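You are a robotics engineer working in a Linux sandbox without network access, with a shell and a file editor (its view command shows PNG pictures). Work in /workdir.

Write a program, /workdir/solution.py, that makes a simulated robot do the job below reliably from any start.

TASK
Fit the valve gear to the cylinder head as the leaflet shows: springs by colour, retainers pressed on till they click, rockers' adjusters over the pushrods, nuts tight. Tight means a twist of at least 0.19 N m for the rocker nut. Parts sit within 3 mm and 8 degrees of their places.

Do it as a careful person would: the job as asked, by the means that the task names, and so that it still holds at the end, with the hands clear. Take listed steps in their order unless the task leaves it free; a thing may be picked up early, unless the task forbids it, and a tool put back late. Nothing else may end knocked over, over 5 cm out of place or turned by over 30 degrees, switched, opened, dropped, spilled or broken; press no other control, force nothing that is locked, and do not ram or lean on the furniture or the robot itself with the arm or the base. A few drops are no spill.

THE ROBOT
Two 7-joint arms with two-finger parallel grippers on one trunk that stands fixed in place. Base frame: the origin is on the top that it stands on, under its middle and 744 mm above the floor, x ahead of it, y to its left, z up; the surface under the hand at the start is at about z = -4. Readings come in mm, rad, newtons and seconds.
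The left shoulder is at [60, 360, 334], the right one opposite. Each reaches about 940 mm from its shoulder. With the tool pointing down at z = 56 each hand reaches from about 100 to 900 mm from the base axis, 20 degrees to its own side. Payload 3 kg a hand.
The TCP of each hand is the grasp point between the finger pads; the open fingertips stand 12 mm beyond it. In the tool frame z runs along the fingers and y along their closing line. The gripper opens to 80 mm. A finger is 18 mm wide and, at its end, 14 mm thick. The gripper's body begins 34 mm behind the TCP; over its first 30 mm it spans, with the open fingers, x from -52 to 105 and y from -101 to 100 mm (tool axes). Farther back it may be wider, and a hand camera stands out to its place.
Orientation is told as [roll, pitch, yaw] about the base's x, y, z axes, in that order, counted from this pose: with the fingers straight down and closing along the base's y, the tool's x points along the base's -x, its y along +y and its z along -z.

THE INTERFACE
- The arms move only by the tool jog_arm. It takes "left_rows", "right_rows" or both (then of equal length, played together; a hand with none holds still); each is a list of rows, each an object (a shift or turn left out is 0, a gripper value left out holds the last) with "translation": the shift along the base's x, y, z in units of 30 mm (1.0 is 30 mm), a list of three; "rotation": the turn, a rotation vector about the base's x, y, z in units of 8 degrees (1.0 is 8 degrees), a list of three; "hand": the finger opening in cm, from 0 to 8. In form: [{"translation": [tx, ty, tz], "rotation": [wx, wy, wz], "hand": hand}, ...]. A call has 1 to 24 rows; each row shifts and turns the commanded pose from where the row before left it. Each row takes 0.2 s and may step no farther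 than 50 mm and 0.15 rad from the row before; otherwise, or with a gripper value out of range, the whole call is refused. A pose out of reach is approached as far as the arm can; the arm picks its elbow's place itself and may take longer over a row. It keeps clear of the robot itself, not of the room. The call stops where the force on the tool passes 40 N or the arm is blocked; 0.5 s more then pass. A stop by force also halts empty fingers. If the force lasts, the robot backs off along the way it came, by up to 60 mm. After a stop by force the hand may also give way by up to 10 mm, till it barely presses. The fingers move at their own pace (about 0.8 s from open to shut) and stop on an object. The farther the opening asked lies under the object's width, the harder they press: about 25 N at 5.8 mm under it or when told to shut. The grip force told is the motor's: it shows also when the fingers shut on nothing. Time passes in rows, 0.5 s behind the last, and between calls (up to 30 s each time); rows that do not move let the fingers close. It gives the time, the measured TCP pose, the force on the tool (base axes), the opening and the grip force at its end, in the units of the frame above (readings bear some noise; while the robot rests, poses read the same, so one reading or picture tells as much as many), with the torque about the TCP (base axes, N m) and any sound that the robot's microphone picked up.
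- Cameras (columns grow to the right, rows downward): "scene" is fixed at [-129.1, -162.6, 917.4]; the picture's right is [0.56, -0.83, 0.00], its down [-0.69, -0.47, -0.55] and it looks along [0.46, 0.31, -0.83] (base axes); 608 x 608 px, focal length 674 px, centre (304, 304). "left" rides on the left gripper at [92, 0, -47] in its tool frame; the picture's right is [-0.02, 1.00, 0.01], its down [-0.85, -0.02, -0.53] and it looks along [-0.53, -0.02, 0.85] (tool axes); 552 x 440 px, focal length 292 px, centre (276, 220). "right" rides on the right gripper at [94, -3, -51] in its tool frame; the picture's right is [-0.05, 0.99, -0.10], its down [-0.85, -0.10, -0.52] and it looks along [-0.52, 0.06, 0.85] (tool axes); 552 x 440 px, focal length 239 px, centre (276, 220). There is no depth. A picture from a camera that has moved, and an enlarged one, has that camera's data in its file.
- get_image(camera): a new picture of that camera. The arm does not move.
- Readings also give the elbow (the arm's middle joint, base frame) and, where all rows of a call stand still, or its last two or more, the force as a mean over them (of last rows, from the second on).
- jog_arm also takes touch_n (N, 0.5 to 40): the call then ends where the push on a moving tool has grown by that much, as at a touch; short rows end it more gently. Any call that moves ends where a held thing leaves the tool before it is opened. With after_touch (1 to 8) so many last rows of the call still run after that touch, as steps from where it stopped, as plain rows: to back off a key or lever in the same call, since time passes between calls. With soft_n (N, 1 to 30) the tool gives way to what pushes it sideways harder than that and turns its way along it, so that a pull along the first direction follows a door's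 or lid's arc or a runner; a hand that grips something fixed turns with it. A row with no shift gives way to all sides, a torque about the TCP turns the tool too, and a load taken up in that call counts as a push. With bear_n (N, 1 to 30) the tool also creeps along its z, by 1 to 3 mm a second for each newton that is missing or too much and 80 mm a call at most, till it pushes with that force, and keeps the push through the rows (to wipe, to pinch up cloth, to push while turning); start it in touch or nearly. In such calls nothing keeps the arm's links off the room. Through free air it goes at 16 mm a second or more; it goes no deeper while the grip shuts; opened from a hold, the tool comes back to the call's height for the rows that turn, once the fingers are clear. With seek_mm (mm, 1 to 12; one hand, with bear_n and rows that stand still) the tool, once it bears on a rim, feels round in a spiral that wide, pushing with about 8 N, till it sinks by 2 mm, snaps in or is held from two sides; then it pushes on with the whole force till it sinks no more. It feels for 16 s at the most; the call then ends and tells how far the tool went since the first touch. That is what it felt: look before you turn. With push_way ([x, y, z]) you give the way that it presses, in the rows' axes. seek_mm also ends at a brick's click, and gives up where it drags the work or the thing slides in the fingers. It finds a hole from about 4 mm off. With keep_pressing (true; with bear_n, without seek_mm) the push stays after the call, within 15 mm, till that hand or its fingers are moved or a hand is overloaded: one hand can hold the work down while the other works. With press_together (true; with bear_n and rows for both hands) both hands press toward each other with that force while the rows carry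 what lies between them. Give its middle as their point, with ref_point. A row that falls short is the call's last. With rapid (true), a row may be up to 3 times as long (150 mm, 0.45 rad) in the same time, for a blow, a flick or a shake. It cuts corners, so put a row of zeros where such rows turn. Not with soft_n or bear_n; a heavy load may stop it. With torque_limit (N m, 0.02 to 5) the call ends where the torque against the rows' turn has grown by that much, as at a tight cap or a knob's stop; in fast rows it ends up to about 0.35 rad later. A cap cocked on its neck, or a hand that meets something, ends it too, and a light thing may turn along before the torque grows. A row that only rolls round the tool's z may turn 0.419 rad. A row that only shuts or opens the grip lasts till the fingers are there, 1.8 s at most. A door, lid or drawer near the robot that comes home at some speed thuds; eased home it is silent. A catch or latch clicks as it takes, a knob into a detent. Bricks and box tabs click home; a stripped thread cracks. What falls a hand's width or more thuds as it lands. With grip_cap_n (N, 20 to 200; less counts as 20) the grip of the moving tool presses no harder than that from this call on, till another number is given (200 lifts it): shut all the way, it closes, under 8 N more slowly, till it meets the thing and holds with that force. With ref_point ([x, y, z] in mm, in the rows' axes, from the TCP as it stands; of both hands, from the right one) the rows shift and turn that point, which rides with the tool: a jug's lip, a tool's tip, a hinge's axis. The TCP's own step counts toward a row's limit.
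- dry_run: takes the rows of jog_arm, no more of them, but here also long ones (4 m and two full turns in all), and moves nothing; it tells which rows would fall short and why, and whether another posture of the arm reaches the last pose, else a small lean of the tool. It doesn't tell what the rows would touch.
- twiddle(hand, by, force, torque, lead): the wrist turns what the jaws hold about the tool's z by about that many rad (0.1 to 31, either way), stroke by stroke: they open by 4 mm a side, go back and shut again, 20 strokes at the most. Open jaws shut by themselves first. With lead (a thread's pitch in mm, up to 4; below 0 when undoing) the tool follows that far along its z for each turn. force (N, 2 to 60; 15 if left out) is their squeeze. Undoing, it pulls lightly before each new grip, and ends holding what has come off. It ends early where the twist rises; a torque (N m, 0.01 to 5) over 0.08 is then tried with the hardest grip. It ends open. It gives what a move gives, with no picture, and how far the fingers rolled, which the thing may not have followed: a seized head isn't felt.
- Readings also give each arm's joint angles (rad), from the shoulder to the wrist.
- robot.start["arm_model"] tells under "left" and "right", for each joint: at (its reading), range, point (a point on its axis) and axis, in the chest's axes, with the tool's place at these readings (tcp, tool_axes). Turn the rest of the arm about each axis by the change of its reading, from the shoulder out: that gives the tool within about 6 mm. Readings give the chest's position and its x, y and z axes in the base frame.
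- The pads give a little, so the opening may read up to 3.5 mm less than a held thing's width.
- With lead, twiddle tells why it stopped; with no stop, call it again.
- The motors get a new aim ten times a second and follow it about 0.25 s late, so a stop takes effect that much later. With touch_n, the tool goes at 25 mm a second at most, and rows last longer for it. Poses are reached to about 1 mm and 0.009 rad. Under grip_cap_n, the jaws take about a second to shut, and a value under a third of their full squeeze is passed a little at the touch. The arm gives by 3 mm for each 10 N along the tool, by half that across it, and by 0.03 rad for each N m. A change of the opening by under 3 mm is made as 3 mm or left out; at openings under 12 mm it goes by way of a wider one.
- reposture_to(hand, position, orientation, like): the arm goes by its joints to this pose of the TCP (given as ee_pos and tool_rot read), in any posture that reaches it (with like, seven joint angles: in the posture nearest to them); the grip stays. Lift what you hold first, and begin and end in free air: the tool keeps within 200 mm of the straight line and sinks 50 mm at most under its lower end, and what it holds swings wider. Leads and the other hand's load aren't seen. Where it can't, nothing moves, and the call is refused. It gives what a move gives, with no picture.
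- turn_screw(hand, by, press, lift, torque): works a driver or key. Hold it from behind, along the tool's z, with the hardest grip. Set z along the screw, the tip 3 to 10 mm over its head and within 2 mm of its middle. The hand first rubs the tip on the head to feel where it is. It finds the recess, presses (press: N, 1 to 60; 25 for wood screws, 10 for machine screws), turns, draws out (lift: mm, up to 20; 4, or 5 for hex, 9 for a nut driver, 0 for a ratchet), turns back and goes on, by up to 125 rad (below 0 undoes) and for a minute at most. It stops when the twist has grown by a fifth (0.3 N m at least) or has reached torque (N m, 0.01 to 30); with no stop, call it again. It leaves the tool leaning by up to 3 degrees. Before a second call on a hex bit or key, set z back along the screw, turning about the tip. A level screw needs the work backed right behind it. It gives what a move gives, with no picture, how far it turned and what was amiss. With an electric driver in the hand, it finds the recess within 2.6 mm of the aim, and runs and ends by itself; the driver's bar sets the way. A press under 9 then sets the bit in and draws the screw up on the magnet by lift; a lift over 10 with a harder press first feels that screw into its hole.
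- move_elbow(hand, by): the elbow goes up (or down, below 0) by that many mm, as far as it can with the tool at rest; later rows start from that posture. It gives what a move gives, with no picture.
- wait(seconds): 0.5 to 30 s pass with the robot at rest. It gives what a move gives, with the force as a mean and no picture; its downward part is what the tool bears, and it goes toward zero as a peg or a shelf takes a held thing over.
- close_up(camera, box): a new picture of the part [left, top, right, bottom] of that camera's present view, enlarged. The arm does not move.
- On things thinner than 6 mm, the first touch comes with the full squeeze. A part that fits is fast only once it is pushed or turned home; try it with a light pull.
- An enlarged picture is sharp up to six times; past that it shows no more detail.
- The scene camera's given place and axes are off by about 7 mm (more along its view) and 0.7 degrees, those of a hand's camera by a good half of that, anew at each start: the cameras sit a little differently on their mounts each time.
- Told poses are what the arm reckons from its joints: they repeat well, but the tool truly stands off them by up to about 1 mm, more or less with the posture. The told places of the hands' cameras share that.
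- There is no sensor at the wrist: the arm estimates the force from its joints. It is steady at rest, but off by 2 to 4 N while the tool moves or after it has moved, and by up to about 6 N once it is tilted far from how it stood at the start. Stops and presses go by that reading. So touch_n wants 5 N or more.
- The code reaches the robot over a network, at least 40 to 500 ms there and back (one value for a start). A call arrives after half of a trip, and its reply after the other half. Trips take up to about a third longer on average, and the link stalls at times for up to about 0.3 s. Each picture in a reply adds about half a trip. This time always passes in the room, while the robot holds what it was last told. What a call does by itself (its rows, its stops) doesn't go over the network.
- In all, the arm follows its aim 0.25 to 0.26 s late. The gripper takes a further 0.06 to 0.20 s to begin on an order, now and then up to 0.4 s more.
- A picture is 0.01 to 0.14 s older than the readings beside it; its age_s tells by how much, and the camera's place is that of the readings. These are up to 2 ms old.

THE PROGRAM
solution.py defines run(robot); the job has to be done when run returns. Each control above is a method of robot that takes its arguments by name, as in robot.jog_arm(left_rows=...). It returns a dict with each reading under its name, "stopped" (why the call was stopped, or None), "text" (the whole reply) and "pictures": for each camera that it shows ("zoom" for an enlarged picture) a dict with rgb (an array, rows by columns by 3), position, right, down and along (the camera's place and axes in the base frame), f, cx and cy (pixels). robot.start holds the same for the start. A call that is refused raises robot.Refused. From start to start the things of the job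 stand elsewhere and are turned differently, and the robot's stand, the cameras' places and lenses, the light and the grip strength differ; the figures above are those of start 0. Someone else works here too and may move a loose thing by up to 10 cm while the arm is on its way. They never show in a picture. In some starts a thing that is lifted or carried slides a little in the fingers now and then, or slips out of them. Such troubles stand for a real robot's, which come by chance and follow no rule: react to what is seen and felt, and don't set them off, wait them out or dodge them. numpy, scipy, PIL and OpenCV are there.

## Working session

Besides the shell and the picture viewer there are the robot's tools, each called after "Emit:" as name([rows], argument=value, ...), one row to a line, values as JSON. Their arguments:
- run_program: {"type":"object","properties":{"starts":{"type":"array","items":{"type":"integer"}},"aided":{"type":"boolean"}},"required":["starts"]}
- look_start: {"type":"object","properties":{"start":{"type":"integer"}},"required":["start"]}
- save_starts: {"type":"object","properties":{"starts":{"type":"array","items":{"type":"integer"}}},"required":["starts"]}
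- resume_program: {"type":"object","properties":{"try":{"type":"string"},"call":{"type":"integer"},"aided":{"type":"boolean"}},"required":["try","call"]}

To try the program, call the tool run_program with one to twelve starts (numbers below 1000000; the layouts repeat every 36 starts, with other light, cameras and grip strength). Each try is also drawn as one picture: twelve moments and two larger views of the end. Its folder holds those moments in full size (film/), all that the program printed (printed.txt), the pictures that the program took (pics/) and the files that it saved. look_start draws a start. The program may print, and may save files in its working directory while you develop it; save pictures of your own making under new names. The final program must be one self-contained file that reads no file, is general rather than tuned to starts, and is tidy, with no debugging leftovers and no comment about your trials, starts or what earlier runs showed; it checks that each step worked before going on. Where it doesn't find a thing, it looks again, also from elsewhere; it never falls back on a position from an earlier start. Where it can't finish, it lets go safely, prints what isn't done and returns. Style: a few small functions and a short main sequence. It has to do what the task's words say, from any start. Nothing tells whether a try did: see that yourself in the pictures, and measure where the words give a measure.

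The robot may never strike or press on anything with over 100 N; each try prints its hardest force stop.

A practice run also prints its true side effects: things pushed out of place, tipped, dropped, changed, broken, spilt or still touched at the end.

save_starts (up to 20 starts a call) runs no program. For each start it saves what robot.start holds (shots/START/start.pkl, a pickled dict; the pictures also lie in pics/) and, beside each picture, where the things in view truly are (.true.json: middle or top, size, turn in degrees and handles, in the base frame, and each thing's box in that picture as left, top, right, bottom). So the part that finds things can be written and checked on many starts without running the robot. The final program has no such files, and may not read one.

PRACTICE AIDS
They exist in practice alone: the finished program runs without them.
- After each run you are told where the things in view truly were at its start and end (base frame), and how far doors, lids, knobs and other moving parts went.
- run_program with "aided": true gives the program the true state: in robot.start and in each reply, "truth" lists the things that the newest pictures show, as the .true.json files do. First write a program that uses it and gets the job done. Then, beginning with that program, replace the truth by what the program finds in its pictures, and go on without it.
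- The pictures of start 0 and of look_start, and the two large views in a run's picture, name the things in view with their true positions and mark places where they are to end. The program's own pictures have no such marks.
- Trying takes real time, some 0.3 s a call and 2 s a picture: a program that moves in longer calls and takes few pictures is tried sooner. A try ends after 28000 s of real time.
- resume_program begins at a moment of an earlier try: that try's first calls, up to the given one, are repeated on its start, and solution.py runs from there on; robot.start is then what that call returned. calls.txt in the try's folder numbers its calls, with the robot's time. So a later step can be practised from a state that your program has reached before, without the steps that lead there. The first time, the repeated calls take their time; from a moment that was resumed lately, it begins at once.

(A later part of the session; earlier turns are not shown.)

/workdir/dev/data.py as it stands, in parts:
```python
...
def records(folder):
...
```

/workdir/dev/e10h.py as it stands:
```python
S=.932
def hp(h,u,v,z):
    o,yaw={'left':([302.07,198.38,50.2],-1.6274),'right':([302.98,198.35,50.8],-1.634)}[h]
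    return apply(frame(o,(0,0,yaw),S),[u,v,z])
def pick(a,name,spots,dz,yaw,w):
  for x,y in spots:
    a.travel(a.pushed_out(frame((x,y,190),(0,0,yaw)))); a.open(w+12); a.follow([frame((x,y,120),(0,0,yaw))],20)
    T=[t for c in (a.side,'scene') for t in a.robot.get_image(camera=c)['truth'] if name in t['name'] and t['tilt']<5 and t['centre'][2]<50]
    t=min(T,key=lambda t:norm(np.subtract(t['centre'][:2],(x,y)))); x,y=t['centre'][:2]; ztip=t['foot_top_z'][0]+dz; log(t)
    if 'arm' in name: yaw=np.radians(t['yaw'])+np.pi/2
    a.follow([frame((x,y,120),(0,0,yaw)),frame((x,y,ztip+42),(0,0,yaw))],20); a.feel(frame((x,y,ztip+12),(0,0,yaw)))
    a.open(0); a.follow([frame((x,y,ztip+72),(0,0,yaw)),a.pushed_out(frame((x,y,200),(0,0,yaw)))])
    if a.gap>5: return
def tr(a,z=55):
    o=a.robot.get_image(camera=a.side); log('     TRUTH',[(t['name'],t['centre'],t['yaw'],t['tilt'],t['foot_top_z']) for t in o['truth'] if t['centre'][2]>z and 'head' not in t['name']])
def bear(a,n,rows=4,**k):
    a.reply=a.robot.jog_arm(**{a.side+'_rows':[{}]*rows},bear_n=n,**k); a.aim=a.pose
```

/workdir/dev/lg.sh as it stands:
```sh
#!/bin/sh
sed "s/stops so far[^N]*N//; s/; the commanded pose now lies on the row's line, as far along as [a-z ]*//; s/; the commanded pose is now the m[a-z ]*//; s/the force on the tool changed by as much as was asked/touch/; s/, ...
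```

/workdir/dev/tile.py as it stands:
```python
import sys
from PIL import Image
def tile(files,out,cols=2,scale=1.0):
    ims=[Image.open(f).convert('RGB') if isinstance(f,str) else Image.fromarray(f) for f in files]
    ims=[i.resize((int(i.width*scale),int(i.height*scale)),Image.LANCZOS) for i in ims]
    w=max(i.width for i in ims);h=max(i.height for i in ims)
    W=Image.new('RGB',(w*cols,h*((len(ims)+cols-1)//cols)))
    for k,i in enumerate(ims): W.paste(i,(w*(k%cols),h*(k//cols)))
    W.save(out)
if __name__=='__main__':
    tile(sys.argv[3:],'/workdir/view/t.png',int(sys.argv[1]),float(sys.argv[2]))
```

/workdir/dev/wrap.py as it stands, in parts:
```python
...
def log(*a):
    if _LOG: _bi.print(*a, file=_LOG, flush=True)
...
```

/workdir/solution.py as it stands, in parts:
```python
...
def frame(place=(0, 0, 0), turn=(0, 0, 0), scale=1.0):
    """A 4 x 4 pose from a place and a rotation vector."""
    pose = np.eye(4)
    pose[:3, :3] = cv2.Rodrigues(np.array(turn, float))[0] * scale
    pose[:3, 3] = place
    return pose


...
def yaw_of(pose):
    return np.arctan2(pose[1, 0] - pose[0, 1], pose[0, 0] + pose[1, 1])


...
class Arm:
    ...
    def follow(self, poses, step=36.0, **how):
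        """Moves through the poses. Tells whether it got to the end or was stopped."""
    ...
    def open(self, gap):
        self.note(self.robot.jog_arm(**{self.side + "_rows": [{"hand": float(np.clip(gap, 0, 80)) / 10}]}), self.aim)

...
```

```bash
cd /workdir && dev/lg.sh 018_start0 | cut -c1-250 | sed -n '1,24p'; dev/lg.sh 018_start0 | cut -c1-450 | tail -8
```

```text
  #1 jog l t=75.3  [267.4, 127.5, 145.9] [-0.004, 0.007, -0.063] F[0.9, 0.8, 0.0] Tz0.06 g8.0/0.0
  #2 jog l t=76.5  [268.4, 127.6, 116.9] [-0.004, 0.007, -0.063] F[2.3, -0.7, -0.8] Tz0.04 g8.0/0.0
  #3 jog l t=79.2 {'touch_n': 6} [269.0, 127.4, 103.9] [0.002, 0.0, -0.063] F[2.7, 0.5, 2.7] Tz0.17 g8.0/0.0 stopped in row 9: touch
     TRUTH [('blue valve spring', [269.0, 128.0, 66.0], 99.0, 0, [50.0, 82.0]), ('spring retainer', [269.0, 127.0, 88.0], -108.0, 0, [83.0, 92.0])]
  #5 jog l t=81.2 {'bear_n': 10} [269.1, 127.3, 103.6] [0.0, 0.0, -0.063] F[1.0, 0.6, 10.1] Tz0.19 g8.0/0.0
     TRUTH [('blue valve spring', [269.0, 128.0, 66.0], 99.0, 0, [50.0, 82.0]), ('spring retainer', [269.0, 127.0, 87.0], -108.0, 0, [83.0, 92.0])]
  #7 jog l t=83.3 {'bear_n': 15} [269.2, 127.3, 103.5] [0.0, 0.0, -0.063] F[-0.5, 0.9, 14.1] Tz0.16 g8.0/0.1
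     TRUTH [('blue valve spring', [269.0, 128.0, 66.0], 99.0, 0, [50.0, 82.0]), ('spring retainer', [269.0, 127.0, 87.0], -108.0, 0, [83.0, 91.0])]
  #9 jog l t=85.4 {'bear_n': 18} [268.8, 127.2, 102.7] [0.0, 0.0, -0.063] F[-1.4, 0.6, 16.0] Tz0.17 g8.0/0.1 heard: snap
     TRUTH [('blue valve spring', [269.0, 128.0, 66.0], 99.0, 0, [50.0, 82.0]), ('spring retainer', [269.0, 127.0, 86.0], -108.0, 0, [82.0, 91.0])]
  #11 jog l t=87.5 {'bear_n': 21} [268.9, 127.2, 102.7] [0.0, 0.0, -0.063] F[-1.9, 0.6, 20.6] Tz0.17 g8.0/0.0
     TRUTH [('blue valve spring', [269.0, 128.0, 66.0], 99.0, 0, [50.0, 82.0]), ('spring retainer', [269.0, 127.0, 86.0], -108.0, 0, [82.0, 91.0])]
  #13 jog l t=89.6 {'bear_n': 24} [269.0, 127.1, 102.7] [0.0, 0.0, -0.061] F[-2.3, 0.7, 23.7] Tz0.19 g8.0/0.3
     TRUTH [('blue valve spring', [269.0, 128.0, 66.0], 99.0, 0, [50.0, 82.0]), ('spring retainer', [269.0, 127.0, 86.0], -108.0, 0, [82.0, 91.0])]
  #15 jog l t=91.6 {'bear_n': 27} [269.2, 127.0, 102.7] [0.0, 0.0, -0.061] F[-2.7, 0.9, 26.2] Tz0.19 g8.0/0.5
     TRUTH [('blue valve spring', [269.0, 128.0, 66.0], 99.0, 0, [50.0, 82.0]), ('spring retainer', [269.0, 127.0, 86.0], -108.0, 0, [82.0, 91.0])]
  #17 jog l t=93.8 {'bear_n': 30} [269.3, 127.0, 102.7] [0.0, -0.002, -0.061] F[-1.4, -0.9, 31.2] Tz0.18 g8.0/0.1
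     TRUTH [('blue valve spring', [269.0, 128.0, 66.0], 99.0, 0, [50.0, 82.0]), ('spring retainer', [269.0, 127.0, 86.0], -108.0, 0, [82.0, 91.0])]
  #19 jog l t=96.4  [269.2, 127.1, 102.7] [0.002, 0.002, -0.063] F[2.0, -0.1, 1.5] Tz0.14 g31.9/0.2
  #20 jog l t=97.6  [267.2, 128.6, 153.1] [-0.002, -0.002, -0.056] F[2.0, -1.1, -0.7] Tz-0.01 g31.9/0.0
     TRUTH [('blue valve spring', [269.0, 128.0, 66.0], 99.0, 0, [50.0, 82.0]), ('spring retainer', [269.0, 127.0, 86.0], -108.0, 0, [82.0, 91.0])]
  #22 jog l t=99.4  [268.3, 127.2, 200.4] [-0.002, -0.002, -0.056] F[2.7, 0.9, -1.2] Tz0.02 g31.9/0.2
  #23 jog l t=102.2  [427.9, 374.7, 189.9] [0.0, -0.002, -0.001] F[2.0, 0.2, -0.2] Tz0.07 g31.9/0.1
  #24 jog l t=103.4  [427.9, 374.8, 189.8] [0.0, -0.004, 0.0] F[2.0, 0.0, -0.2] Tz0.08 g23.2/0.1
  #66 jog r t=174.0  [255.2, 49.0, 200.3] [0.0, 0.002, 1.503] F[-0.5, -0.1, -1.6] Tz-0.1 g22.0/25.1
  #67 jog r t=177.4  [298.2, 126.3, 200.3] [-0.002, -0.002, -0.059] F[0.9, 0.4, -0.1] Tz0.04 g22.0/24.7
  #68 jog r t=178.9  [298.7, 125.4, 144.2] [0.003, 0.003, -0.066] F[0.2, 0.5, -0.7] Tz0.04 g22.0/24.7
     TRUTH [('pushrod', [329.0, 124.0, 61.0], -158.0, 0, [30.0, 91.0]), ('blue valve spring', [269.0, 128.0, 66.0], 99.0, 0, [50.0, 82.0]), ('rocker arm', [298.0, 126.0, 98.0], -93.0, 0, [88.0, 109.0]), ('rocker nut', [297.0, 125.0, 133.0], 128.0, 0, [125.0, 142.0]), ('spring retainer', [269.0, 127.0, 86.0], -108.0, 0, [82.0, 91.0])]
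seat [298.39 125.8  124.31]
  #70 jog r t=181.5 {'touch_n': 6} [298.6, 125.6, 130.9] [0.003, 0.003, -0.066] F[0.2, 0.7, 0.2] Tz0.11 g22.0/25.1 stopped in row 6: touch
     TRUTH [('pushrod', [329.0, 124.0, 61.0], -158.0, 0, [30.0, 91.0]), ('blue valve spring', [269.0, 128.0, 66.0], 99.0, 0, [50.0, 82.0]), ('rocker arm', [298.0, 126.0, 98.0], -93.0, 0, [88.0, 109.0]), ('rocker nut', [299.0, 126.0, 119.0], 130.0, 0, [111.0, 127.0]), ('spring retainer', [269.0, 127.0, 86.0], -108.0, 0, [82.0, 91.0])]
cpu 1.01084486
```

```bash
cd /workdir && tail -1 runs/018_start0/calls.txt && cat > dev/e12.py <<'EOF'
def nut(a):
    o=a.robot.get_image(camera=a.side); log('     NUT',[(t['centre'],t['yaw'],t['tilt'],t['foot_top_z']) for t in o['truth'] if t['centre'][2]>55 and ('nut' in t['name'] or 'head' in t['name'])])
def roll(a,ang,n,dz=0,**k):
    a.reply=a.robot.jog_arm(**{a.side+'_rows':[{'rotation':[0,0,-np.degrees(ang)/8/n],'translation':[0,0,dz/30/n]}]*n},**k); a.aim=a.pose
def run(robot):
    L,R=[Arm(robot,s) for s in ('left','right')]
    bear(R,5); nut(R)
    for k in range(9):
        R.open(31); roll(R,-4.0,10); R.open(0); nut(R)
        for j in range(2):
            roll(R,2.0,5,-.37); nut(R)
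    R.open(31)
    R.reply=robot.twiddle(hand='right',by=3,lead=1.25,torque=.22,force=60); nut(R)
    R.reply=robot.twiddle(hand='right',by=3,lead=0.1,torque=.22); nut(R)
EOF
cat src/[a-e]*.py dev/e10h.py dev/e12.py dev/wrap.py > solution.py
```

```text
118 181.8 s get_image
```

Emit:
resume_program(try="018_start0", call=117, aided=true)

```text
start 0: the program ran to its end; ended at 326 s after 79 calls; force stops 1, the hardest at 68 N; side effects: the hand isn't clear of head nut0; picture: runs/019_start0/film.png
truly, at the start (base frame, mm): cylinder head middle [304.0, 198.0, 62.0], turned -93.0 degrees; red valve spring middle [343.0, 437.0, 23.0], turned 136.0 degrees; pushrod middle [428.0, 375.0, 44.0], turned -155.0 degrees; rocker arm middle [433.0, 14.0, 18.0], turned -5.0 degrees; blue valve spring middle [345.0, 577.0, 23.0], turned 102.0 degrees; pushrod middle [421.0, 421.0, 44.0], turned -40.0 degrees; rocker arm middle [288.0, -111.0, 18.0], turned 70.0 degrees; blue valve spring middle [356.0, 405.0, 23.0], turned 26.0 degrees; pushrod middle [413.0, 467.0, 44.0], turned 107.0 degrees; rocker arm middle [198.0, 44.0, 18.0], turned -38.0 degrees; red valve spring middle [367.0, 471.0, 23.0], turned -150.0 degrees; pushrod middle [406.0, 513.0, 44.0], turned 33.0 degrees; rocker arm middle [412.0, -168.0, 18.0], turned -144.0 degrees; spring retainer middle [344.0, 631.0, 0.0], turned -122.0 degrees; rocker nut middle [255.0, 49.0, 16.0], turned -142.0 degrees; spring retainer middle [288.0, 494.0, 12.0], turned -97.0 degrees
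truly, at the end (base frame, mm): cylinder head middle [303.0, 198.0, 62.0], turned -93.0 degrees; red valve spring middle [343.0, 437.0, 23.0], turned 136.0 degrees; pushrod middle [328.0, 124.0, 61.0], turned -158.0 degrees; rocker arm middle [433.0, 14.0, 18.0], turned -5.0 degrees; blue valve spring middle [268.0, 127.0, 66.0], turned 99.0 degrees; pushrod middle [421.0, 421.0, 44.0], turned -40.0 degrees; rocker arm middle [297.0, 125.0, 98.0], turned -91.0 degrees; blue valve spring middle [356.0, 405.0, 23.0], turned 26.0 degrees; pushrod middle [414.0, 467.0, 44.0], turned 107.0 degrees; rocker arm middle [198.0, 44.0, 18.0], turned -38.0 degrees; red valve spring middle [367.0, 471.0, 23.0], turned -150.0 degrees; pushrod middle [406.0, 513.0, 44.0], turned 33.0 degrees; rocker nut middle [298.0, 125.0, 113.0], turned 10.0 degrees; spring retainer middle [268.0, 127.0, 86.0], turned -108.0 degrees; rocker nut middle [262.0, 3.0, 16.0], turned 47.0 degrees; spring retainer middle [316.0, 400.0, 12.0], turned 2.0 degrees
```

```bash
cd /workdir && dev/lg.sh 019_start0 | sed 's/(\[304.0, 198.0, 62.0\], -93.0, 0, \[7.0, 116.0\]), //' | cut -c1-220
```

```text
  #1 jog r t=183.2 {'bear_n': 5} [299.4, 125.6, 130.4] [0.003, 0.002, -0.066] F[2.8, -1.1, 4.8] Tz0.05 g22.0/25.2
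     NUT [([299.0, 126.0, 119.0], 130.0, 0, [110.0, 127.0])]
  #3 jog r t=185.5  [299.4, 125.6, 130.3] [0.003, 0.003, -0.066] F[0.5, 1.1, 0.0] Tz0.05 g31.2/0.0
  #4 jog r t=188.5  [298.0, 125.2, 128.0] [0.005, 0.0, -2.337] F[1.0, 1.3, 0.2] Tz0.14 g31.2/0.1
  #5 jog r t=189.9  [298.5, 124.7, 128.1] [0.007, -0.002, -2.342] F[2.4, -0.2, -0.1] Tz0.13 g22.4/25.2
     NUT [([299.0, 126.0, 119.0], 130.0, 0, [111.0, 127.0])]
  #7 jog r t=192.2  [298.8, 126.4, 127.7] [0.003, -0.002, 1.928] F[3.0, 3.1, -0.1] Tz0.2 g22.4/24.7
     NUT [([299.0, 126.0, 119.0], 14.0, 0, [110.0, 127.0])]
  #9 jog r t=194.5  [299.9, 125.6, 127.4] [0.002, -0.004, -0.068] F[6.1, 2.1, -1.0] Tz0.11 g22.4/24.7
     NUT [([299.0, 126.0, 118.0], -100.0, 0, [110.0, 127.0])]
  #11 jog r t=197.2  [299.9, 125.6, 127.4] [0.0, -0.003, -0.071] F[0.1, 1.1, -0.8] Tz0.11 g31.5/0.0
  #12 jog r t=200.0  [297.7, 125.7, 127.2] [0.003, -0.004, -2.334] F[-0.2, 1.0, -0.8] Tz-0.01 g31.5/0.0
  #13 jog r t=201.2  [298.6, 125.0, 127.3] [0.004, -0.006, -2.342] F[1.0, -0.3, -0.6] Tz0.02 g22.4/24.5
     NUT [([299.0, 126.0, 118.0], -101.0, 0, [110.0, 127.0])]
  #15 jog r t=203.5  [298.7, 126.2, 126.9] [0.0, 0.0, 1.93] F[2.4, 3.6, -0.6] Tz0.01 g22.4/25.2
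     NUT [([299.0, 126.0, 118.0], 144.0, 0, [109.0, 126.0])]
  #17 jog r t=205.8  [299.5, 125.5, 126.4] [0.0, -0.004, -0.066] F[4.1, 0.8, -0.3] Tz-0.09 g22.4/24.9
     NUT [([299.0, 126.0, 117.0], 30.0, 0, [109.0, 126.0])]
  #19 jog r t=208.1  [298.4, 125.7, 126.5] [0.0, -0.005, -0.064] F[1.3, 0.8, -0.5] Tz-0.08 g31.5/0.1
  #20 jog r t=210.9  [298.2, 125.7, 126.6] [0.003, -0.003, -2.337] F[0.4, 0.0, 0.1] Tz-0.02 g31.5/0.0
  #21 jog r t=212.2  [298.7, 125.0, 126.6] [0.004, -0.003, -2.346] F[2.0, -1.4, 0.4] Tz-0.01 g22.0/24.9
     NUT [([298.0, 126.0, 117.0], 30.0, 0, [109.0, 126.0])]
  #23 jog r t=214.4  [298.8, 126.3, 126.1] [0.002, -0.002, 1.934] F[3.1, 2.9, -1.1] Tz0.0 g22.0/25.3
     NUT [([298.0, 126.0, 117.0], -85.0, 0, [109.0, 125.0])]
  #25 jog r t=216.8  [299.3, 125.4, 126.0] [0.005, -0.004, -0.066] F[3.6, 0.8, -0.3] Tz-0.01 g22.0/25.3
     NUT [([298.0, 125.0, 117.0], 161.0, 0, [108.0, 125.0])]
  #27 jog r t=218.5  [297.9, 125.8, 126.0] [0.002, 0.0, -0.063] F[0.9, 1.4, -0.4] Tz0.06 g31.2/0.1
  #28 jog r t=221.3  [298.0, 125.9, 125.8] [0.004, 0.004, -2.337] F[0.0, 0.5, -1.1] Tz-0.02 g31.2/0.0
  #29 jog r t=222.8  [298.6, 125.1, 125.6] [0.005, 0.002, -2.346] F[1.8, -1.0, -1.0] Tz0.03 g22.4/25.5
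     NUT [([298.0, 126.0, 117.0], 160.0, 0, [108.0, 125.0])]
  #31 jog r t=225.1  [298.6, 125.9, 125.4] [-0.001, -0.001, 1.932] F[2.8, 3.3, -0.4] Tz0.09 g22.4/24.9
     NUT [([298.0, 125.0, 116.0], 45.0, 0, [108.0, 125.0])]
  #33 jog r t=227.5  [299.0, 125.6, 125.1] [0.002, -0.005, -0.067] F[2.0, 0.2, 1.0] Tz0.01 g22.4/24.7
     NUT [([298.0, 125.0, 116.0], -69.0, 0, [108.0, 124.0])]
  #35 jog r t=229.3  [298.2, 125.0, 124.1] [-0.004, 0.0, -0.063] F[-0.7, 1.3, -0.5] Tz0.05 g31.5/0.0
  #36 jog r t=232.1  [297.7, 125.8, 124.9] [0.004, -0.002, -2.339] F[0.2, -0.1, -0.9] Tz0.06 g31.5/0.1
  #37 jog r t=233.3  [298.8, 125.2, 124.7] [0.005, -0.002, -2.344] F[2.3, -2.6, -0.4] Tz0.03 g22.4/24.8
     NUT [([298.0, 125.0, 116.0], -69.0, 0, [108.0, 124.0])]
  #39 jog r t=235.7  [298.9, 125.7, 124.4] [0.005, -0.005, 1.935] F[0.8, 1.9, 1.7] Tz0.03 g22.4/25.0
     NUT [([298.0, 125.0, 116.0], 176.0, 0, [107.0, 124.0])]
  #41 jog r t=238.0  [299.2, 125.5, 124.2] [-0.002, -0.002, -0.068] F[2.7, -0.2, 2.4] Tz0.17 g22.4/25.1
     NUT [([298.0, 125.0, 115.0], 62.0, 0, [107.0, 124.0])]
  #43 jog r t=240.6  [299.2, 125.5, 124.2] [0.0, 0.0, -0.072] F[0.0, 1.0, -0.8] Tz0.13 g31.5/0.0
  #44 jog r t=243.6  [297.8, 125.2, 123.4] [0.001, 0.0, -2.342] F[0.4, 0.6, -0.6] Tz-0.05 g31.5/0.0
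  #45 jog r t=245.0  [298.3, 125.0, 123.5] [0.002, 0.0, -2.348] F[1.9, -1.2, -0.6] Tz-0.03 g22.0/25.0
     NUT [([298.0, 125.0, 115.0], 61.0, 0, [107.0, 124.0])]
  #47 jog r t=247.4  [298.5, 125.8, 123.0] [0.002, 0.0, 1.936] F[2.6, 3.2, -1.1] Tz0.02 g22.0/25.3
     NUT [([298.0, 125.0, 115.0], -53.0, 0, [106.0, 123.0])]
  #49 jog r t=249.7  [299.2, 125.5, 123.0] [0.0, -0.002, -0.064] F[3.3, -0.5, -0.3] Tz0.15 g22.0/25.5
     NUT [([298.0, 125.0, 114.0], -168.0, 0, [106.0, 123.0])]
  #51 jog r t=251.4  [297.6, 125.7, 122.9] [0.0, -0.002, -0.061] F[0.5, -1.1, 0.4] Tz0.11 g31.2/0.1
  #52 jog r t=254.2  [298.0, 125.5, 122.7] [0.003, -0.005, -2.337] F[0.2, 1.2, -1.1] Tz0.06 g31.2/0.0
  #53 jog r t=255.7  [298.4, 125.1, 122.2] [0.004, -0.005, -2.346] F[1.1, -1.0, -1.0] Tz0.03 g22.8/25.2
     NUT [([298.0, 125.0, 114.0], -168.0, 0, [106.0, 123.0])]
  #55 jog r t=257.9  [298.6, 125.6, 122.1] [0.005, -0.002, 1.941] F[1.8, 3.1, 0.9] Tz-0.08 g22.8/25.1
     NUT [([298.0, 125.0, 114.0], 77.0, 0, [106.0, 122.0])]
  #57 jog r t=260.2  [298.9, 125.3, 121.7] [0.003, 0.0, -0.068] F[3.6, 2.6, -0.7] Tz-0.05 g22.8/25.4
     NUT [([298.0, 125.0, 114.0], -38.0, 0, [105.0, 122.0])]
  #59 jog r t=261.9  [298.0, 124.8, 121.8] [0.004, 0.0, -0.058] F[0.7, 0.9, -0.8] Tz-0.03 g30.8/0.1
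  #60 jog r t=264.7  [297.9, 125.1, 121.5] [0.005, -0.002, -2.337] F[-1.0, 1.3, -1.3] Tz0.01 g30.8/0.0
  #61 jog r t=265.9  [298.3, 124.9, 121.5] [0.005, -0.003, -2.346] F[0.0, 0.3, -0.5] Tz0.03 g22.4/25.4
     NUT [([298.0, 126.0, 114.0], -36.0, 0, [105.0, 122.0])]
  #63 jog r t=268.3  [298.5, 125.9, 121.2] [0.0, -0.005, 1.932] F[2.7, 2.9, -0.4] Tz0.07 g22.4/25.1
     NUT [([298.0, 126.0, 113.0], -150.0, 0, [105.0, 122.0])]
  #65 jog r t=270.6  [298.7, 125.4, 120.9] [0.0, 0.0, -0.07] F[2.4, 4.3, 0.1] Tz-0.07 g22.0/24.8
     NUT [([303.0, 198.0, 62.0], -93.0, 0, [7.0, 116.0]), ([298.0, 126.0, 113.0], 99.0, 0, [105.0, 121.0])]
  #67 jog r t=272.3  [298.6, 125.5, 120.8] [0.002, 0.0, -0.061] F[-0.2, 1.0, 0.1] Tz-0.03 g31.2/0.1
  #68 jog r t=274.1  [298.3, 124.1, 121.4] [-0.004, -0.002, 1.278] F[-0.4, 1.4, 0.5] Tz0.13 g31.2/0.0  stopped in row 5: the force on the tool passed its limit at 68 N (the readings are from after the stop)
  #69 jog r t=275.5  [298.2, 124.2, 121.9] [0.0, 0.003, 1.276] F[-0.2, 0.8, 1.4] Tz0.08 g22.4/24.8 
     NUT [([303.0, 198.0, 62.0], -93.0, 0, [7.0, 116.0]), ([298.0, 126.0, 113.0], 101.0, 0, [105.0, 121.0])]
  #71 jog r t=277.8  [299.0, 125.0, 121.8] [0.002, 0.004, -0.725] F[2.4, 2.9, 2.2] Tz0.19 g22.4/24.4 
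     NUT [([303.0, 198.0, 61.0], -93.0, 0, [7.0, 116.0]), ([298.0, 125.0, 113.0], 12.0, 0, [104.0, 121.0])]
  #73 jog r t=280.1  [297.8, 122.1, 122.0] [-0.005, -0.002, -1.644] F[-2.5, -8.6, 2.5] Tz-0.04 g22.0/25.0 right hand out of reach, approached as far as the arm can: row 3 (row 3: the arm would meet the robot's body; shor
     NUT [([303.0, 198.0, 61.0], -93.0, 0, [7.0, 115.0]), ([298.0, 125.0, 113.0], 10.0, 0, [104.0, 121.0])]
  #75 jog r t=282.2  [297.8, 122.1, 122.0] [-0.005, 0.0, -1.646] F[1.2, 1.3, -0.6] Tz-0.05 g31.2/0.1 
  #76 twi r t=303.8 {'by': 3, 'lead': 1.25, 'torque': 0.22, 'force': 60} [297.9, 122.2, 121.8] [0.0, -0.003, 1.443] F[-0.5, 1.3, -1.2] Tz0.01 g35.0/0.2  fingers rolled: 0.017 strokes: 2 stopped: the twist at the wrist ro
     NUT [([303.0, 198.0, 62.0], -93.0, 0, [7.0, 116.0]), ([298.0, 125.0, 113.0], 11.0, 0, [104.0, 121.0])]
  #78 twi r t=325.8 {'by': 3, 'lead': 0.1, 'torque': 0.22} [297.8, 125.0, 122.0] [0.002, -0.005, 0.4] F[0.5, 1.1, -0.9] Tz-0.04 g35.3/0.1  fingers rolled: 1.065 strokes: 4 stopped: the twist at the wrist rose to the torq
     NUT [([303.0, 198.0, 62.0], -93.0, 0, [7.0, 116.0]), ([298.0, 125.0, 113.0], 10.0, 0, [104.0, 121.0])]
cpu 0.97506598
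```

```bash
cd /workdir && python3 -c "
import sys; sys.path.insert(0,'dev')
from data import *
R=records('019_start0')
for n in (73,76,78): print(R[n][3]['text'].split('chest axes')[1][50:], '|', R[n][3]['stopped'], [k for k in R[n][3] if not k.startswith(('left','right','chest'))])
" && sed '/^def run/,$d' dev/e12.py >> dev/e10h.py && cat > dev/e12.py <<'EOF'
def run(robot):
    L,R=[Arm(robot,s) for s in ('left','right')]
    def at(yaw,z=124.8): return frame((298.2,125.6,z),(0,0,yaw))
    def back():
        R.open(31); y=yaw_of(R.pose)%(2*np.pi); y=y-2*np.pi*(y>5); roll(R,y-3.9,10); R.follow([at(3.9)]); R.follow([at(3.9)])
    R.open(31); R.follow([at(3.94,125.5)]); R.open(0); roll(R,4,10,-.7); nut(R); back(); R.open(0); nut(R)
    for k in range(14):
        roll(R,.15,2); nut(R)
    back(); R.open(0)
    for lim in (.1,.15,.2,.25,.3,.35,.4):
        roll(R,.2,10,torque_limit=lim); R.open(31); R.open(0); nut(R)
    log('free'); back()
    for lim in (.05,.05,.1,.1,.1,.15,.15,.15):
        roll(R,.2,10,torque_limit=lim)
    back(); R.open(0)
    for n in (10,15,18,21,24,27,30):
        bear(R,n)
EOF
cat src/[a-e]*.py dev/e10h.py dev/e12.py dev/wrap.py > solution.py
```

```text
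0]]
stops so far: 1, the hardest at 68 N | None ['stopped', 'text', 'time_s', 'stops so far', 'truth', 'pictures']
0]]
stops so far: 1, the hardest at 68 N
fingers rolled: 0.017
strokes: 2
stopped: the twist at the wrist rose to the torque asked for | the twist at the wrist rose to the torque asked for ['stopped', 'text', 'time_s', 'stops so far', 'fingers rolled', 'strokes', 'truth', 'pictures']
0]]
stops so far: 1, the hardest at 68 N
fingers rolled: 1.065
strokes: 4
stopped: the twist at the wrist rose to the torque asked for | the twist at the wrist rose to the torque asked for ['stopped', 'text', 'time_s', 'stops so far', 'fingers rolled', 'strokes', 'truth', 'pictures']
```

Emit:
resume_program(try="019_start0", call=178, aided=true)

```text
start 0: the program ran to its end; ended at 404 s after 96 calls; force stops 0; side effects: head nut0 is still touched; picture: runs/020_start0/film.png
truly, at the start (base frame, mm): cylinder head middle [304.0, 198.0, 62.0], turned -93.0 degrees; red valve spring middle [343.0, 437.0, 23.0], turned 136.0 degrees; pushrod middle [428.0, 375.0, 44.0], turned -155.0 degrees; rocker arm middle [433.0, 14.0, 18.0], turned -5.0 degrees; blue valve spring middle [345.0, 577.0, 23.0], turned 102.0 degrees; pushrod middle [421.0, 421.0, 44.0], turned -40.0 degrees; rocker arm middle [288.0, -111.0, 18.0], turned 70.0 degrees; blue valve spring middle [356.0, 405.0, 23.0], turned 26.0 degrees; pushrod middle [413.0, 467.0, 44.0], turned 107.0 degrees; rocker arm middle [198.0, 44.0, 18.0], turned -38.0 degrees; red valve spring middle [367.0, 471.0, 23.0], turned -150.0 degrees; pushrod middle [406.0, 513.0, 44.0], turned 33.0 degrees; rocker arm middle [412.0, -168.0, 18.0], turned -144.0 degrees; spring retainer middle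 [344.0, 631.0, 0.0], turned -122.0 degrees; rocker nut middle [255.0, 49.0, 16.0], turned -142.0 degrees; spring retainer middle [288.0, 494.0, 12.0], turned -97.0 degrees
truly, at the end (base frame, mm): cylinder head middle [303.0, 198.0, 61.0], turned -93.0 degrees; red valve spring middle [343.0, 437.0, 23.0], turned 136.0 degrees; pushrod middle [328.0, 124.0, 60.0], turned -158.0 degrees; rocker arm middle [433.0, 14.0, 18.0], turned -5.0 degrees; blue valve spring middle [268.0, 128.0, 66.0], turned 99.0 degrees; pushrod middle [421.0, 421.0, 44.0], turned -40.0 degrees; rocker arm middle [298.0, 126.0, 98.0], turned -92.0 degrees; blue valve spring middle [356.0, 405.0, 23.0], turned 26.0 degrees; pushrod middle [414.0, 467.0, 44.0], turned 107.0 degrees; rocker arm middle [198.0, 44.0, 18.0], turned -38.0 degrees; red valve spring middle [367.0, 471.0, 23.0], turned -150.0 degrees; pushrod middle [406.0, 513.0, 44.0], turned 33.0 degrees; rocker arm middle [412.0, -168.0, 18.0], turned -144.0 degrees; spring retainer middle [344.0, 631.0, 0.0], turned -122.0 degrees; rocker nut middle [298.0, 126.0, 112.0], turned 12.0 degrees; spring retainer middle [268.0, 128.0, 86.0], turned -108.0 degrees
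```

```bash
cd /workdir && dev/lg.sh 020_start0 | sed 's/(\[30[34].0, 198.0, 6[12].0\], -93.0, 0, \[7.0, 11[56].0\]), //; s/; the comm.*//' | awk '/NUT/{printf "%s", $0; next}{printf "\n%s", $0}' | sed 's/  */ /g' | cut -c1-230
```

```text
 #1 jog r t=267.2 [297.9, 125.2, 121.6] [-0.004, -0.002, -2.346] F[-1.4, 0.7, -0.9] Tz0.04 g31.5/0.1
 #2 jog r t=268.3 [298.2, 126.4, 125.2] [-0.004, -0.002, -2.346] F[-0.3, 0.5, -1.4] Tz-0.01 g31.5/0.1
 #3 jog r t=269.7 [298.9, 125.7, 125.2] [-0.002, -0.002, -2.347] F[1.5, -1.1, -0.7] Tz-0.03 g22.0/25.0
 #4 jog r t=272.5 [298.1, 125.7, 124.7] [0.0, 0.0, -0.06] F[1.2, 0.6, -1.2] Tz0.04 g22.0/25.5 NUT [([298.0, 126.0, 113.0], 96.0, 0, [105.0, 121.0])]
 #6 jog r t=274.7 [298.1, 125.7, 124.6] [0.0, 0.002, -0.058] F[0.3, 1.1, -1.2] Tz0.06 g31.2/0.0
 #7 jog r t=277.6 [298.3, 125.9, 124.6] [0.0, 0.007, -2.379] F[0.7, 1.4, -1.2] Tz0.02 g31.2/0.0
 #8 jog r t=278.6 [298.1, 126.0, 124.5] [-0.003, -0.002, -2.382] F[0.0, 1.3, -1.0] Tz-0.01 g31.2/0.0
 #9 jog r t=279.6 [298.2, 126.0, 124.5] [-0.003, -0.002, -2.382] F[0.0, 1.2, -0.9] Tz-0.01 g31.2/0.1
 #10 jog r t=281.1 [298.6, 125.6, 124.4] [-0.004, -0.002, -2.391] F[1.6, -0.4, -0.5] Tz-0.02 g22.4/24.8 NUT [([298.0, 126.0, 113.0], 96.0, 0, [105.0, 121.0])]
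 #12 jog r t=282.7 [298.6, 125.6, 124.4] [-0.004, -0.002, -2.534] F[0.6, 0.0, 0.1] Tz-0.08 g22.4/25.3 NUT [([298.0, 126.0, 113.0], 88.0, 0, [105.0, 121.0])]
 #14 jog r t=284.4 [298.6, 125.6, 124.4] [-0.003, -0.002, -2.688] F[-0.8, 1.4, -0.8] Tz-0.03 g22.4/25.3 NUT [([298.0, 126.0, 113.0], 79.0, 0, [105.0, 121.0])]
 #16 jog r t=286.1 [298.6, 125.6, 124.4] [-0.004, -0.001, -2.836] F[-0.1, 0.9, -0.6] Tz-0.03 g22.4/25.3 NUT [([298.0, 126.0, 113.0], 71.0, 0, [105.0, 121.0])]
 #18 jog r t=287.8 [298.6, 125.6, 124.4] [-0.003, -0.002, -2.99] F[0.7, 1.3, 0.0] Tz-0.07 g22.4/24.6 NUT [([298.0, 126.0, 113.0], 62.0, 0, [104.0, 121.0])]
 #20 jog r t=289.5 [298.6, 125.6, 124.3] [-0.004, -0.002, -3.138] F[-0.6, 1.2, -0.8] Tz-0.01 g22.4/24.6 NUT [([298.0, 126.0, 113.0], 53.0, 0, [104.0, 121.0])]
 #22 jog r t=291.2 [298.6, 125.6, 124.3] [-0.004, -0.002, 2.991] F[0.5, 1.4, -0.1] Tz0.04 g22.4/24.5 NUT [([298.0, 126.0, 113.0], 44.0, 0, [104.0, 121.0])]
 #24 jog r t=292.9 [298.6, 125.6, 124.3] [-0.002, -0.002, 2.845] F[1.3, 0.9, 0.0] Tz0.08 g22.4/25.0 NUT [([298.0, 126.0, 113.0], 36.0, 0, [104.0, 121.0])]
 #26 jog r t=294.6 [298.6, 125.6, 124.3] [-0.002, -0.002, 2.696] F[-0.7, 0.3, -1.3] Tz0.13 g22.4/25.2 NUT [([298.0, 126.0, 113.0], 27.0, 0, [104.0, 121.0])]
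 #28 jog r t=297.1 [298.6, 125.6, 124.2] [-0.003, -0.002, 2.548] F[-0.3, 1.7, 0.2] Tz0.07 g22.4/24.9 NUT [([298.0, 126.0, 113.0], 21.0, 0, [104.0, 121.0])]
 #30 jog r t=298.8 [298.6, 125.5, 124.4] [0.004, -0.005, 2.4] F[-0.1, 0.5, -0.8] Tz0.18 g22.4/24.7 NUT [([298.0, 126.0, 113.0], 19.0, 0, [104.0, 121.0])]
 #32 jog r t=300.5 [298.6, 125.4, 124.7] [0.0, -0.007, 2.244] F[-0.1, 0.7, 0.1] Tz0.05 g22.0/25.3 NUT [([298.0, 126.0, 113.0], 19.0, 0, [104.0, 121.0])]
 #34 jog r t=302.1 [298.6, 125.5, 124.9] [0.0, -0.007, 2.103] F[0.0, 2.5, -0.9] Tz0.12 g22.0/24.8 NUT [([298.0, 126.0, 113.0], 17.0, 0, [104.0, 121.0])]
 #36 jog r t=303.8 [298.5, 125.6, 125.1] [0.0, -0.009, 1.948] F[0.9, 0.6, -1.4] Tz0.05 g22.4/25.5 NUT [([298.0, 126.0, 113.0], 14.0, 0, [104.0, 121.0])]
 #38 jog r t=305.6 [298.5, 125.5, 125.6] [0.0, -0.009, 1.8] F[-0.3, 1.0, -1.6] Tz0.21 g22.4/24.7 NUT [([298.0, 126.0, 113.0], 14.0, 0, [104.0, 121.0])]
 #40 jog r t=308.6 [298.5, 125.5, 125.5] [0.0, -0.009, 1.791] F[-0.3, 0.7, -2.1] Tz0.03 g31.5/0.1
 #41 jog r t=311.5 [298.5, 125.5, 124.8] [0.001, -0.007, -2.381] F[-0.2, 1.4, -1.4] Tz0.09 g31.5/0.0
 #42 jog r t=312.5 [298.0, 125.4, 124.8] [0.004, 0.002, -2.384] F[-0.3, 0.8, -1.0] Tz0.06 g31.5/0.0
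 #43 jog r t=313.5 [298.1, 125.4, 124.7] [0.004, 0.002, -2.384] F[-0.4, 0.8, -0.9] Tz0.07 g31.5/0.0
 #44 jog r t=314.8 [298.4, 125.4, 124.8] [-0.004, 0.002, -2.384] F[0.5, -1.5, -0.1] Tz0.11 g22.4/25.3
 #45 jog r t=316.0 {'torque_limit': 0.1} [298.4, 125.5, 124.8] [-0.002, 0.002, -2.391] F[0.5, 0.9, -1.1] Tz0.05 g22.4/24.3 stopped in row 2: the torque grew by the amount asked
 #46 jog r t=317.2 [298.4, 125.5, 124.8] [0.0, 0.002, -2.389] F[0.2, 1.3, -1.3] Tz0.16 g31.5/0.1
 #47 jog r t=318.7 [298.4, 125.5, 124.7] [0.0, 0.002, -2.389] F[0.2, 1.4, -1.3] Tz0.09 g22.4/24.7 NUT [([298.0, 126.0, 113.0], 14.0, 0, [104.0, 121.0])]
 #49 jog r t=320.4 {'torque_limit': 0.15} [298.4, 125.5, 124.7] [0.0, 0.002, -2.405] F[-0.2, 1.1, -1.2] Tz0.1 g22.4/24.7 stopped in row 3: the torque grew by the amount asked
 #50 jog r t=321.9 [298.5, 125.4, 124.7] [0.0, 0.002, -2.395] F[0.4, 0.9, -1.5] Tz0.14 g31.5/0.1
 #51 jog r t=323.1 [298.5, 125.4, 124.7] [0.0, 0.002, -2.395] F[0.5, 0.7, -1.1] Tz0.25 g22.4/24.6 NUT [([298.0, 126.0, 113.0], 14.0, 0, [104.0, 121.0])]
 #53 jog r t=326.8 {'torque_limit': 0.2} [298.3, 125.4, 124.6] [0.0, 0.002, -2.595] F[0.1, 0.4, 0.4] Tz0.21 g22.0/25.4
 #54 jog r t=328.0 [298.4, 125.4, 124.6] [0.0, 0.002, -2.595] F[0.6, 0.3, 0.0] Tz0.13 g31.2/0.1
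 #55 jog r t=329.4 [298.3, 125.4, 124.6] [0.0, 0.002, -2.597] F[0.6, 1.4, -0.2] Tz0.11 g22.0/25.2 NUT [([298.0, 126.0, 113.0], 14.0, 0, [104.0, 121.0])]
 #57 jog r t=333.5 {'torque_limit': 0.25} [298.1, 125.3, 124.6] [0.0, 0.0, -2.791] F[0.6, 0.2, -0.3] Tz0.15 g22.4/24.8
 #58 jog r t=334.7 [298.1, 125.3, 124.5] [0.0, 0.0, -2.799] F[1.0, 0.3, -0.3] Tz-0.01 g31.2/0.0
 #59 jog r t=335.9 [298.1, 125.4, 124.5] [0.0, 0.0, -2.799] F[0.8, 0.9, -0.3] Tz-0.06 g22.4/25.5 NUT [([298.0, 126.0, 113.0], 13.0, 0, [104.0, 121.0])]
 #61 jog r t=340.4 {'torque_limit': 0.3} [298.0, 125.4, 124.5] [0.0, -0.002, -2.997] F[0.4, 0.3, 0.5] Tz0.15 g22.4/24.8
 #62 jog r t=342.1 [298.0, 125.4, 124.4] [0.0, -0.002, -2.998] F[0.1, 0.7, 0.3] Tz0.04 g31.5/0.0
 #63 jog r t=343.4 [298.0, 125.4, 124.4] [0.0, -0.002, -3.0] F[0.0, 0.5, 0.7] Tz0.08 g22.4/24.9 NUT [([298.0, 126.0, 113.0], 13.0, 0, [104.0, 121.0])]
 #65 jog r t=347.1 {'torque_limit': 0.35} [298.0, 125.3, 124.3] [0.0, -0.002, 3.088] F[0.5, 0.0, -0.2] Tz0.27 g22.0/24.8
 #66 jog r t=348.3 [297.9, 125.3, 124.2] [0.0, -0.002, 3.086] F[0.6, 0.2, -0.9] Tz0.05 g31.2/0.0
 #67 jog r t=349.7 [298.5, 125.6, 124.2] [0.0, -0.002, 3.088] F[0.0, 2.5, -0.9] Tz0.08 g22.0/24.7 NUT [([298.0, 126.0, 113.0], 13.0, 0, [104.0, 121.0])]
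 #69 jog r t=354.6 {'torque_limit': 0.4} [298.4, 125.6, 124.3] [0.002, 0.0, 2.885] F[0.1, -0.2, -0.6] Tz0.2 g22.4/24.8
 #70 jog r t=355.9 [298.4, 125.6, 124.2] [0.002, 0.0, 2.883] F[0.2, 0.1, -0.5] Tz0.03 g31.5/0.0
 #71 jog r t=357.1 [298.3, 125.4, 125.1] [0.002, 0.0, 2.883] F[0.4, 0.8, -1.0] Tz0.02 g22.4/24.6 NUT [([298.0, 126.0, 113.0], 12.0, 0, [104.0, 121.0])]
free
 #73 jog r t=359.3 [298.3, 125.4, 125.0] [0.0, 0.0, 2.883] F[0.3, -0.1, -0.8] Tz0.0 g31.5/0.1
 #74 jog r t=362.1 [298.2, 125.7, 124.7] [0.003, 0.005, -2.382] F[-0.4, 1.7, -0.2] Tz0.01 g31.5/0.1
 #75 jog r t=363.1 [298.3, 125.8, 124.7] [0.0, -0.004, -2.384] F[-0.5, 1.8, -0.5] Tz0.0 g31.5/0.0
 #76 jog r t=364.1 [298.4, 125.7, 124.7] [0.001, -0.005, -2.386] F[-0.5, 1.7, -0.7] Tz-0.01 g31.5/0.1
 #77 jog r t=365.4 {'torque_limit': 0.05} [298.7, 125.4, 124.1] [-0.007, -0.003, -2.4] F[0.5, 1.3, -0.5] Tz0.06 g31.5/0.1 stopped in row 3: the torque grew by the amount asked
 #78 jog r t=366.6 {'torque_limit': 0.05} [298.7, 125.4, 124.0] [-0.007, -0.003, -2.423] F[0.3, 0.8, -0.2] Tz0.1 g31.5/0.1 stopped in row 3: the torque grew by the amount asked
 #79 jog r t=369.5 {'torque_limit': 0.1} [298.5, 125.9, 123.8] [-0.007, -0.005, -2.616] F[0.6, 0.6, -0.7] Tz0.04 g31.5/0.0
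 #80 jog r t=372.3 {'torque_limit': 0.1} [298.9, 125.5, 123.8] [-0.007, -0.005, -2.819] F[0.8, 1.8, -0.9] Tz-0.01 g31.5/0.1
 #81 jog r t=375.9 {'torque_limit': 0.1} [298.9, 125.4, 123.7] [-0.007, -0.007, -3.025] F[1.2, 1.6, -0.6] Tz0.02 g31.5/0.0
 #82 jog r t=379.9 {'torque_limit': 0.15} [299.3, 125.3, 123.9] [-0.009, -0.007, 3.06] F[0.0, 1.3, -1.3] Tz0.14 g31.5/0.1
 #83 jog r t=382.8 {'torque_limit': 0.15} [299.4, 125.3, 123.9] [-0.009, -0.009, 2.857] F[0.1, 1.5, -0.1] Tz0.07 g31.5/0.0
 #84 jog r t=385.6 {'torque_limit': 0.15} [299.1, 125.3, 123.8] [-0.003, -0.002, 2.662] F[-0.9, 1.2, -0.8] Tz0.06 g31.5/0.1
 #85 jog r t=386.6 [299.1, 125.3, 123.8] [-0.003, -0.002, 2.662] F[-0.9, 0.9, -0.5] Tz0.06 g31.5/0.0
 #86 jog r t=389.5 [298.7, 125.3, 124.1] [-0.007, -0.004, -2.386] F[0.7, 0.5, 0.1] Tz0.12 g31.5/0.1
 #87 jog r t=390.5 [297.9, 126.1, 124.6] [0.002, -0.004, -2.386] F[0.5, 0.0, 0.0] Tz0.05 g31.5/0.1
 #88 jog r t=391.6 [297.8, 126.0, 124.7] [0.002, -0.004, -2.386] F[0.4, 0.0, 0.0] Tz0.05 g31.5/0.0
 #89 jog r t=392.8 [298.4, 125.4, 125.6] [0.003, 0.005, -2.386] F[1.0, -1.4, 1.6] Tz-0.05 g22.4/25.0
 #90 jog r t=394.4 {'bear_n': 10} [298.4, 125.4, 125.4] [0.002, 0.007, -2.386] F[-2.0, -4.2, 11.9] Tz-0.05 g22.4/24.7
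 #91 jog r t=396.0 {'bear_n': 15} [298.8, 125.6, 124.4] [0.002, 0.007, -2.384] F[-1.9, -4.8, 13.7] Tz0.01 g22.4/25.3
 #92 jog r t=397.7 {'bear_n': 18} [299.1, 126.2, 122.1] [0.002, 0.005, -2.384] F[-0.4, -3.4, 15.2] Tz0.07 g22.8/25.1
 #93 jog r t=399.3 {'bear_n': 21} [299.2, 126.4, 121.3] [0.002, 0.005, -2.384] F[-1.6, -6.3, 21.0] Tz0.07 g22.4/24.5
 #94 jog r t=400.9 {'bear_n': 24} [299.3, 126.4, 121.3] [0.002, 0.007, -2.384] F[-2.6, -8.5, 25.9] Tz0.08 g22.4/25.1
 #95 jog r t=402.5 {'bear_n': 27} [299.3, 126.5, 121.2] [0.002, 0.007, -2.384] F[-2.7, -8.7, 26.1] Tz0.1 g22.4/24.8
 #96 jog r t=404.2 {'bear_n': 30} [299.3, 126.6, 121.2] [0.002, 0.007, -2.384] F[-3.1, -9.7, 28.4] Tz0.06 g22.4/25.1
cpu 0.88576299
```

```bash
cd /workdir && cat > dev/e12.py <<'EOF'
def run(robot):
    L,R=[Arm(robot,s) for s in ('left','right')]
    def at(yaw,z=124.8): return frame((298.2,125.6,z),(0,0,yaw))
    def go(yaw,z=124.8,gap=31):
        R.follow([at(yaw_of(R.pose),150)]); R.open(gap); R.follow([at(yaw,150)]); R.follow([at(yaw,z+3)],10); R.follow([at(yaw,z)])
    def loosen():
        R.open(31); go(1.0); R.open(0); roll(R,-1.5,4); R.open(31); log('loosened'); nut(R)
    R.open(31)
    for gap in (12,16,19,21):
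        log('TOP',gap); go(2.8,135,gap); bear(R,30)
        for k in range(3): roll(R,.8,8,bear_n=30); nut(R)
        loosen()
    for step in (.419,.2,.05):
        log('SIDE',step); go(3.6); R.open(0)
        for k in range(3): roll(R,1.2,int(round(1.2/step))); nut(R)
        loosen()
EOF
cat src/[a-e]*.py dev/e10h.py dev/e12.py dev/wrap.py > solution.py
cat > dev/lgn.sh <<'EOF'
#!/bin/sh
/workdir/dev/lg.sh $1 | sed 's/(\[30[34].0, 198.0, 6[12].0\], -93.0, 0, \[[67].0, 11[56].0\]), //; s/; the comm.*//' | awk '/NUT/{printf "%s", $0; next}{printf "\n%s", $0}' | sed 's/  */ /g' | cut -c1-250
EOF
chmod +x dev/lgn.sh
```

```text
(no output)
```

Emit:
resume_program(try="020_start0", call=198, aided=true)

```text
start 0: the program crashed; ended at 367 s after 59 calls; force stops 4, the hardest at 53 N; side effects: the hand isn't clear of head nut0; picture: runs/021_start0/film.png
truly, at the start (base frame, mm): cylinder head middle [304.0, 198.0, 62.0], turned -93.0 degrees; red valve spring middle [343.0, 437.0, 23.0], turned 136.0 degrees; pushrod middle [428.0, 375.0, 44.0], turned -155.0 degrees; rocker arm middle [433.0, 14.0, 18.0], turned -5.0 degrees; blue valve spring middle [345.0, 577.0, 23.0], turned 102.0 degrees; pushrod middle [421.0, 421.0, 44.0], turned -40.0 degrees; rocker arm middle [288.0, -111.0, 18.0], turned 70.0 degrees; blue valve spring middle [356.0, 405.0, 23.0], turned 26.0 degrees; pushrod middle [413.0, 467.0, 44.0], turned 107.0 degrees; rocker arm middle [198.0, 44.0, 18.0], turned -38.0 degrees; red valve spring middle [367.0, 471.0, 23.0], turned -150.0 degrees; pushrod middle [406.0, 513.0, 44.0], turned 33.0 degrees; rocker arm middle [412.0, -168.0, 18.0], turned -144.0 degrees; spring retainer middle [344.0, 631.0,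 0.0], turned -122.0 degrees; rocker nut middle [255.0, 49.0, 16.0], turned -142.0 degrees; spring retainer middle [288.0, 494.0, 12.0], turned -97.0 degrees
truly, at the end (base frame, mm): cylinder head middle [303.0, 199.0, 61.0], turned -93.0 degrees; red valve spring middle [343.0, 437.0, 23.0], turned 136.0 degrees; pushrod middle [328.0, 125.0, 61.0], turned -158.0 degrees; rocker arm middle [433.0, 14.0, 18.0], turned -5.0 degrees; blue valve spring middle [268.0, 129.0, 66.0], turned 99.0 degrees; pushrod middle [421.0, 422.0, 44.0], turned -40.0 degrees; rocker arm middle [298.0, 127.0, 98.0], turned -91.0 degrees; blue valve spring middle [356.0, 405.0, 23.0], turned 26.0 degrees; pushrod middle [413.0, 468.0, 44.0], turned 107.0 degrees; rocker arm middle [198.0, 44.0, 18.0], turned -38.0 degrees; red valve spring middle [367.0, 471.0, 23.0], turned -150.0 degrees; pushrod middle [406.0, 514.0, 44.0], turned 33.0 degrees; spring retainer middle [344.0, 631.0, 0.0], turned -122.0 degrees; rocker nut middle [298.0, 127.0, 113.0], turned -8.0 degrees; spring retainer middle [268.0, 128.0, 86.0], turned -108.0 degrees; rocker nut middle [262.0, 3.0, 16.0], turned 47.0 degrees
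Traceback (most recent call last):
  File "solution.py", line 645, in run
    _real_run(_Rec(robot))
    ~~~~~~~~~^^^^^^^^^^^^^
  File "solution.py", line 604, in run
    loosen()
    ~~~~~~^^
  File "solution.py", line 599, in loosen
    R.open(31); go(1.0); R.open(0); roll(R,-1.5,4); R.open(31); log('loosened'); nut(R)
                ~~^^^^^
  File "solution.py", line 597, in go
    R.follow([at(yaw_of(R.pose),150)]); R.open(gap); R.follow([at(yaw,150)]); R.follow([at(yaw,z+3)],10); R.follow([at(yaw,z)])
    ~~~~~~~~^^^^^^^^^^^^^^^^^^^^^^^^^^
  File "solution.py", line 549, in follow
    raise Trouble(f"the {self.side} arm fell short")
<run_path>.Trouble: the right arm fell short
```

```bash
cd /workdir && dev/lgn.sh 021_start0 | grep -E "NUT|TOP|SIDE|heard|stopped|rror"
```

```text
TOP 12
 #8 jog r t=300.1 {'bear_n': 30} [298.9, 126.7, 133.9] [0.004, 0.0, 2.396] F[-1.0, -1.2, 1.8] Tz0.08 g12.2/0.0 stopped in row 6: the force on the tool passed its limit at 53 N (the readings are from after the stop) NUT [([298.0, 126.0, 113.0], 30.0, 
 #10 jog r t=303.0 {'bear_n': 30} [302.1, 126.1, 133.4] [0.0, -0.002, 1.595] F[2.8, -9.8, 29.4] Tz0.26 g12.2/0.1 NUT [([298.0, 126.0, 112.0], 3.0, 0, [104.0, 121.0])]
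 #12 jog r t=305.4 {'bear_n': 30} [302.3, 125.5, 133.9] [0.002, 0.002, 1.213] F[-0.2, 0.6, 0.6] Tz0.02 g12.2/0.1 stopped in row 6: the force on the tool passed its limit at 40 N (the readings are from after the stop) NUT [([298.0, 126.0, 113.0], -1.0
loosened NUT [([298.0, 126.0, 113.0], -1.0, 0, [104.0, 121.0])]
TOP 16
 #30 jog r t=327.9 {'bear_n': 30} [302.3, 125.4, 134.0] [0.002, 0.002, 2.211] F[0.4, 0.6, 2.9] Tz0.13 g16.3/0.1 stopped in row 8: the force on the tool passed its limit at 40 N (the readings are from after the stop) NUT [([298.0, 126.0, 113.0], -3.0,
 #32 jog r t=329.9 {'bear_n': 30} [305.4, 124.9, 133.6] [0.007, 0.0, 1.939] F[-0.2, 0.0, 2.1] Tz0.04 g16.3/0.0 stopped in row 5: the force on the tool passed its limit at 42 N (the readings are from after the stop) NUT [([298.0, 126.0, 113.0], -3.0, 
 #34 jog r t=332.9 {'bear_n': 30} [307.4, 124.7, 133.4] [0.009, 0.0, 1.143] F[-0.7, -14.1, 29.7] Tz0.27 g15.6/0.0 NUT [([304.0, 199.0, 61.0], -93.0, 0, [7.0, 115.0]), ([298.0, 126.0, 112.0], -4.0, 0, [104.0, 121.0])]
loosened NUT [([303.0, 199.0, 62.0], -93.0, 0, [7.0, 116.0]), ([298.0, 126.0, 113.0], -4.0, 0, [104.0, 121.0])]
TOP 19
 #52 jog r t=357.0 {'bear_n': 30} [303.5, 125.1, 133.3] [0.005, -0.002, 2.002] F[6.3, -10.9, 28.9] Tz0.39 g18.2/0.1 NUT [([303.0, 199.0, 61.0], -93.0, 0, [7.0, 115.0]), ([298.0, 126.0, 112.0], -6.0, 0, [104.0, 121.0])]
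 #54 jog r t=359.9 {'bear_n': 30} [302.4, 124.8, 133.2] [0.011, -0.003, 1.204] F[3.8, -14.0, 31.8] Tz0.12 g16.7/0.0 NUT [([303.0, 199.0, 61.0], -93.0, 0, [7.0, 115.0]), ([298.0, 126.0, 112.0], -8.0, 0, [104.0, 121.0])]
 #56 jog r t=362.8 {'bear_n': 30} [301.9, 127.3, 133.6] [0.01, -0.007, 0.398] F[2.3, -4.9, 28.6] Tz0.16 g18.6/0.7 NUT [([303.0, 199.0, 61.0], -93.0, 0, [7.0, 115.0]), ([298.0, 127.0, 112.0], -8.0, 0, [104.0, 121.0])]
```

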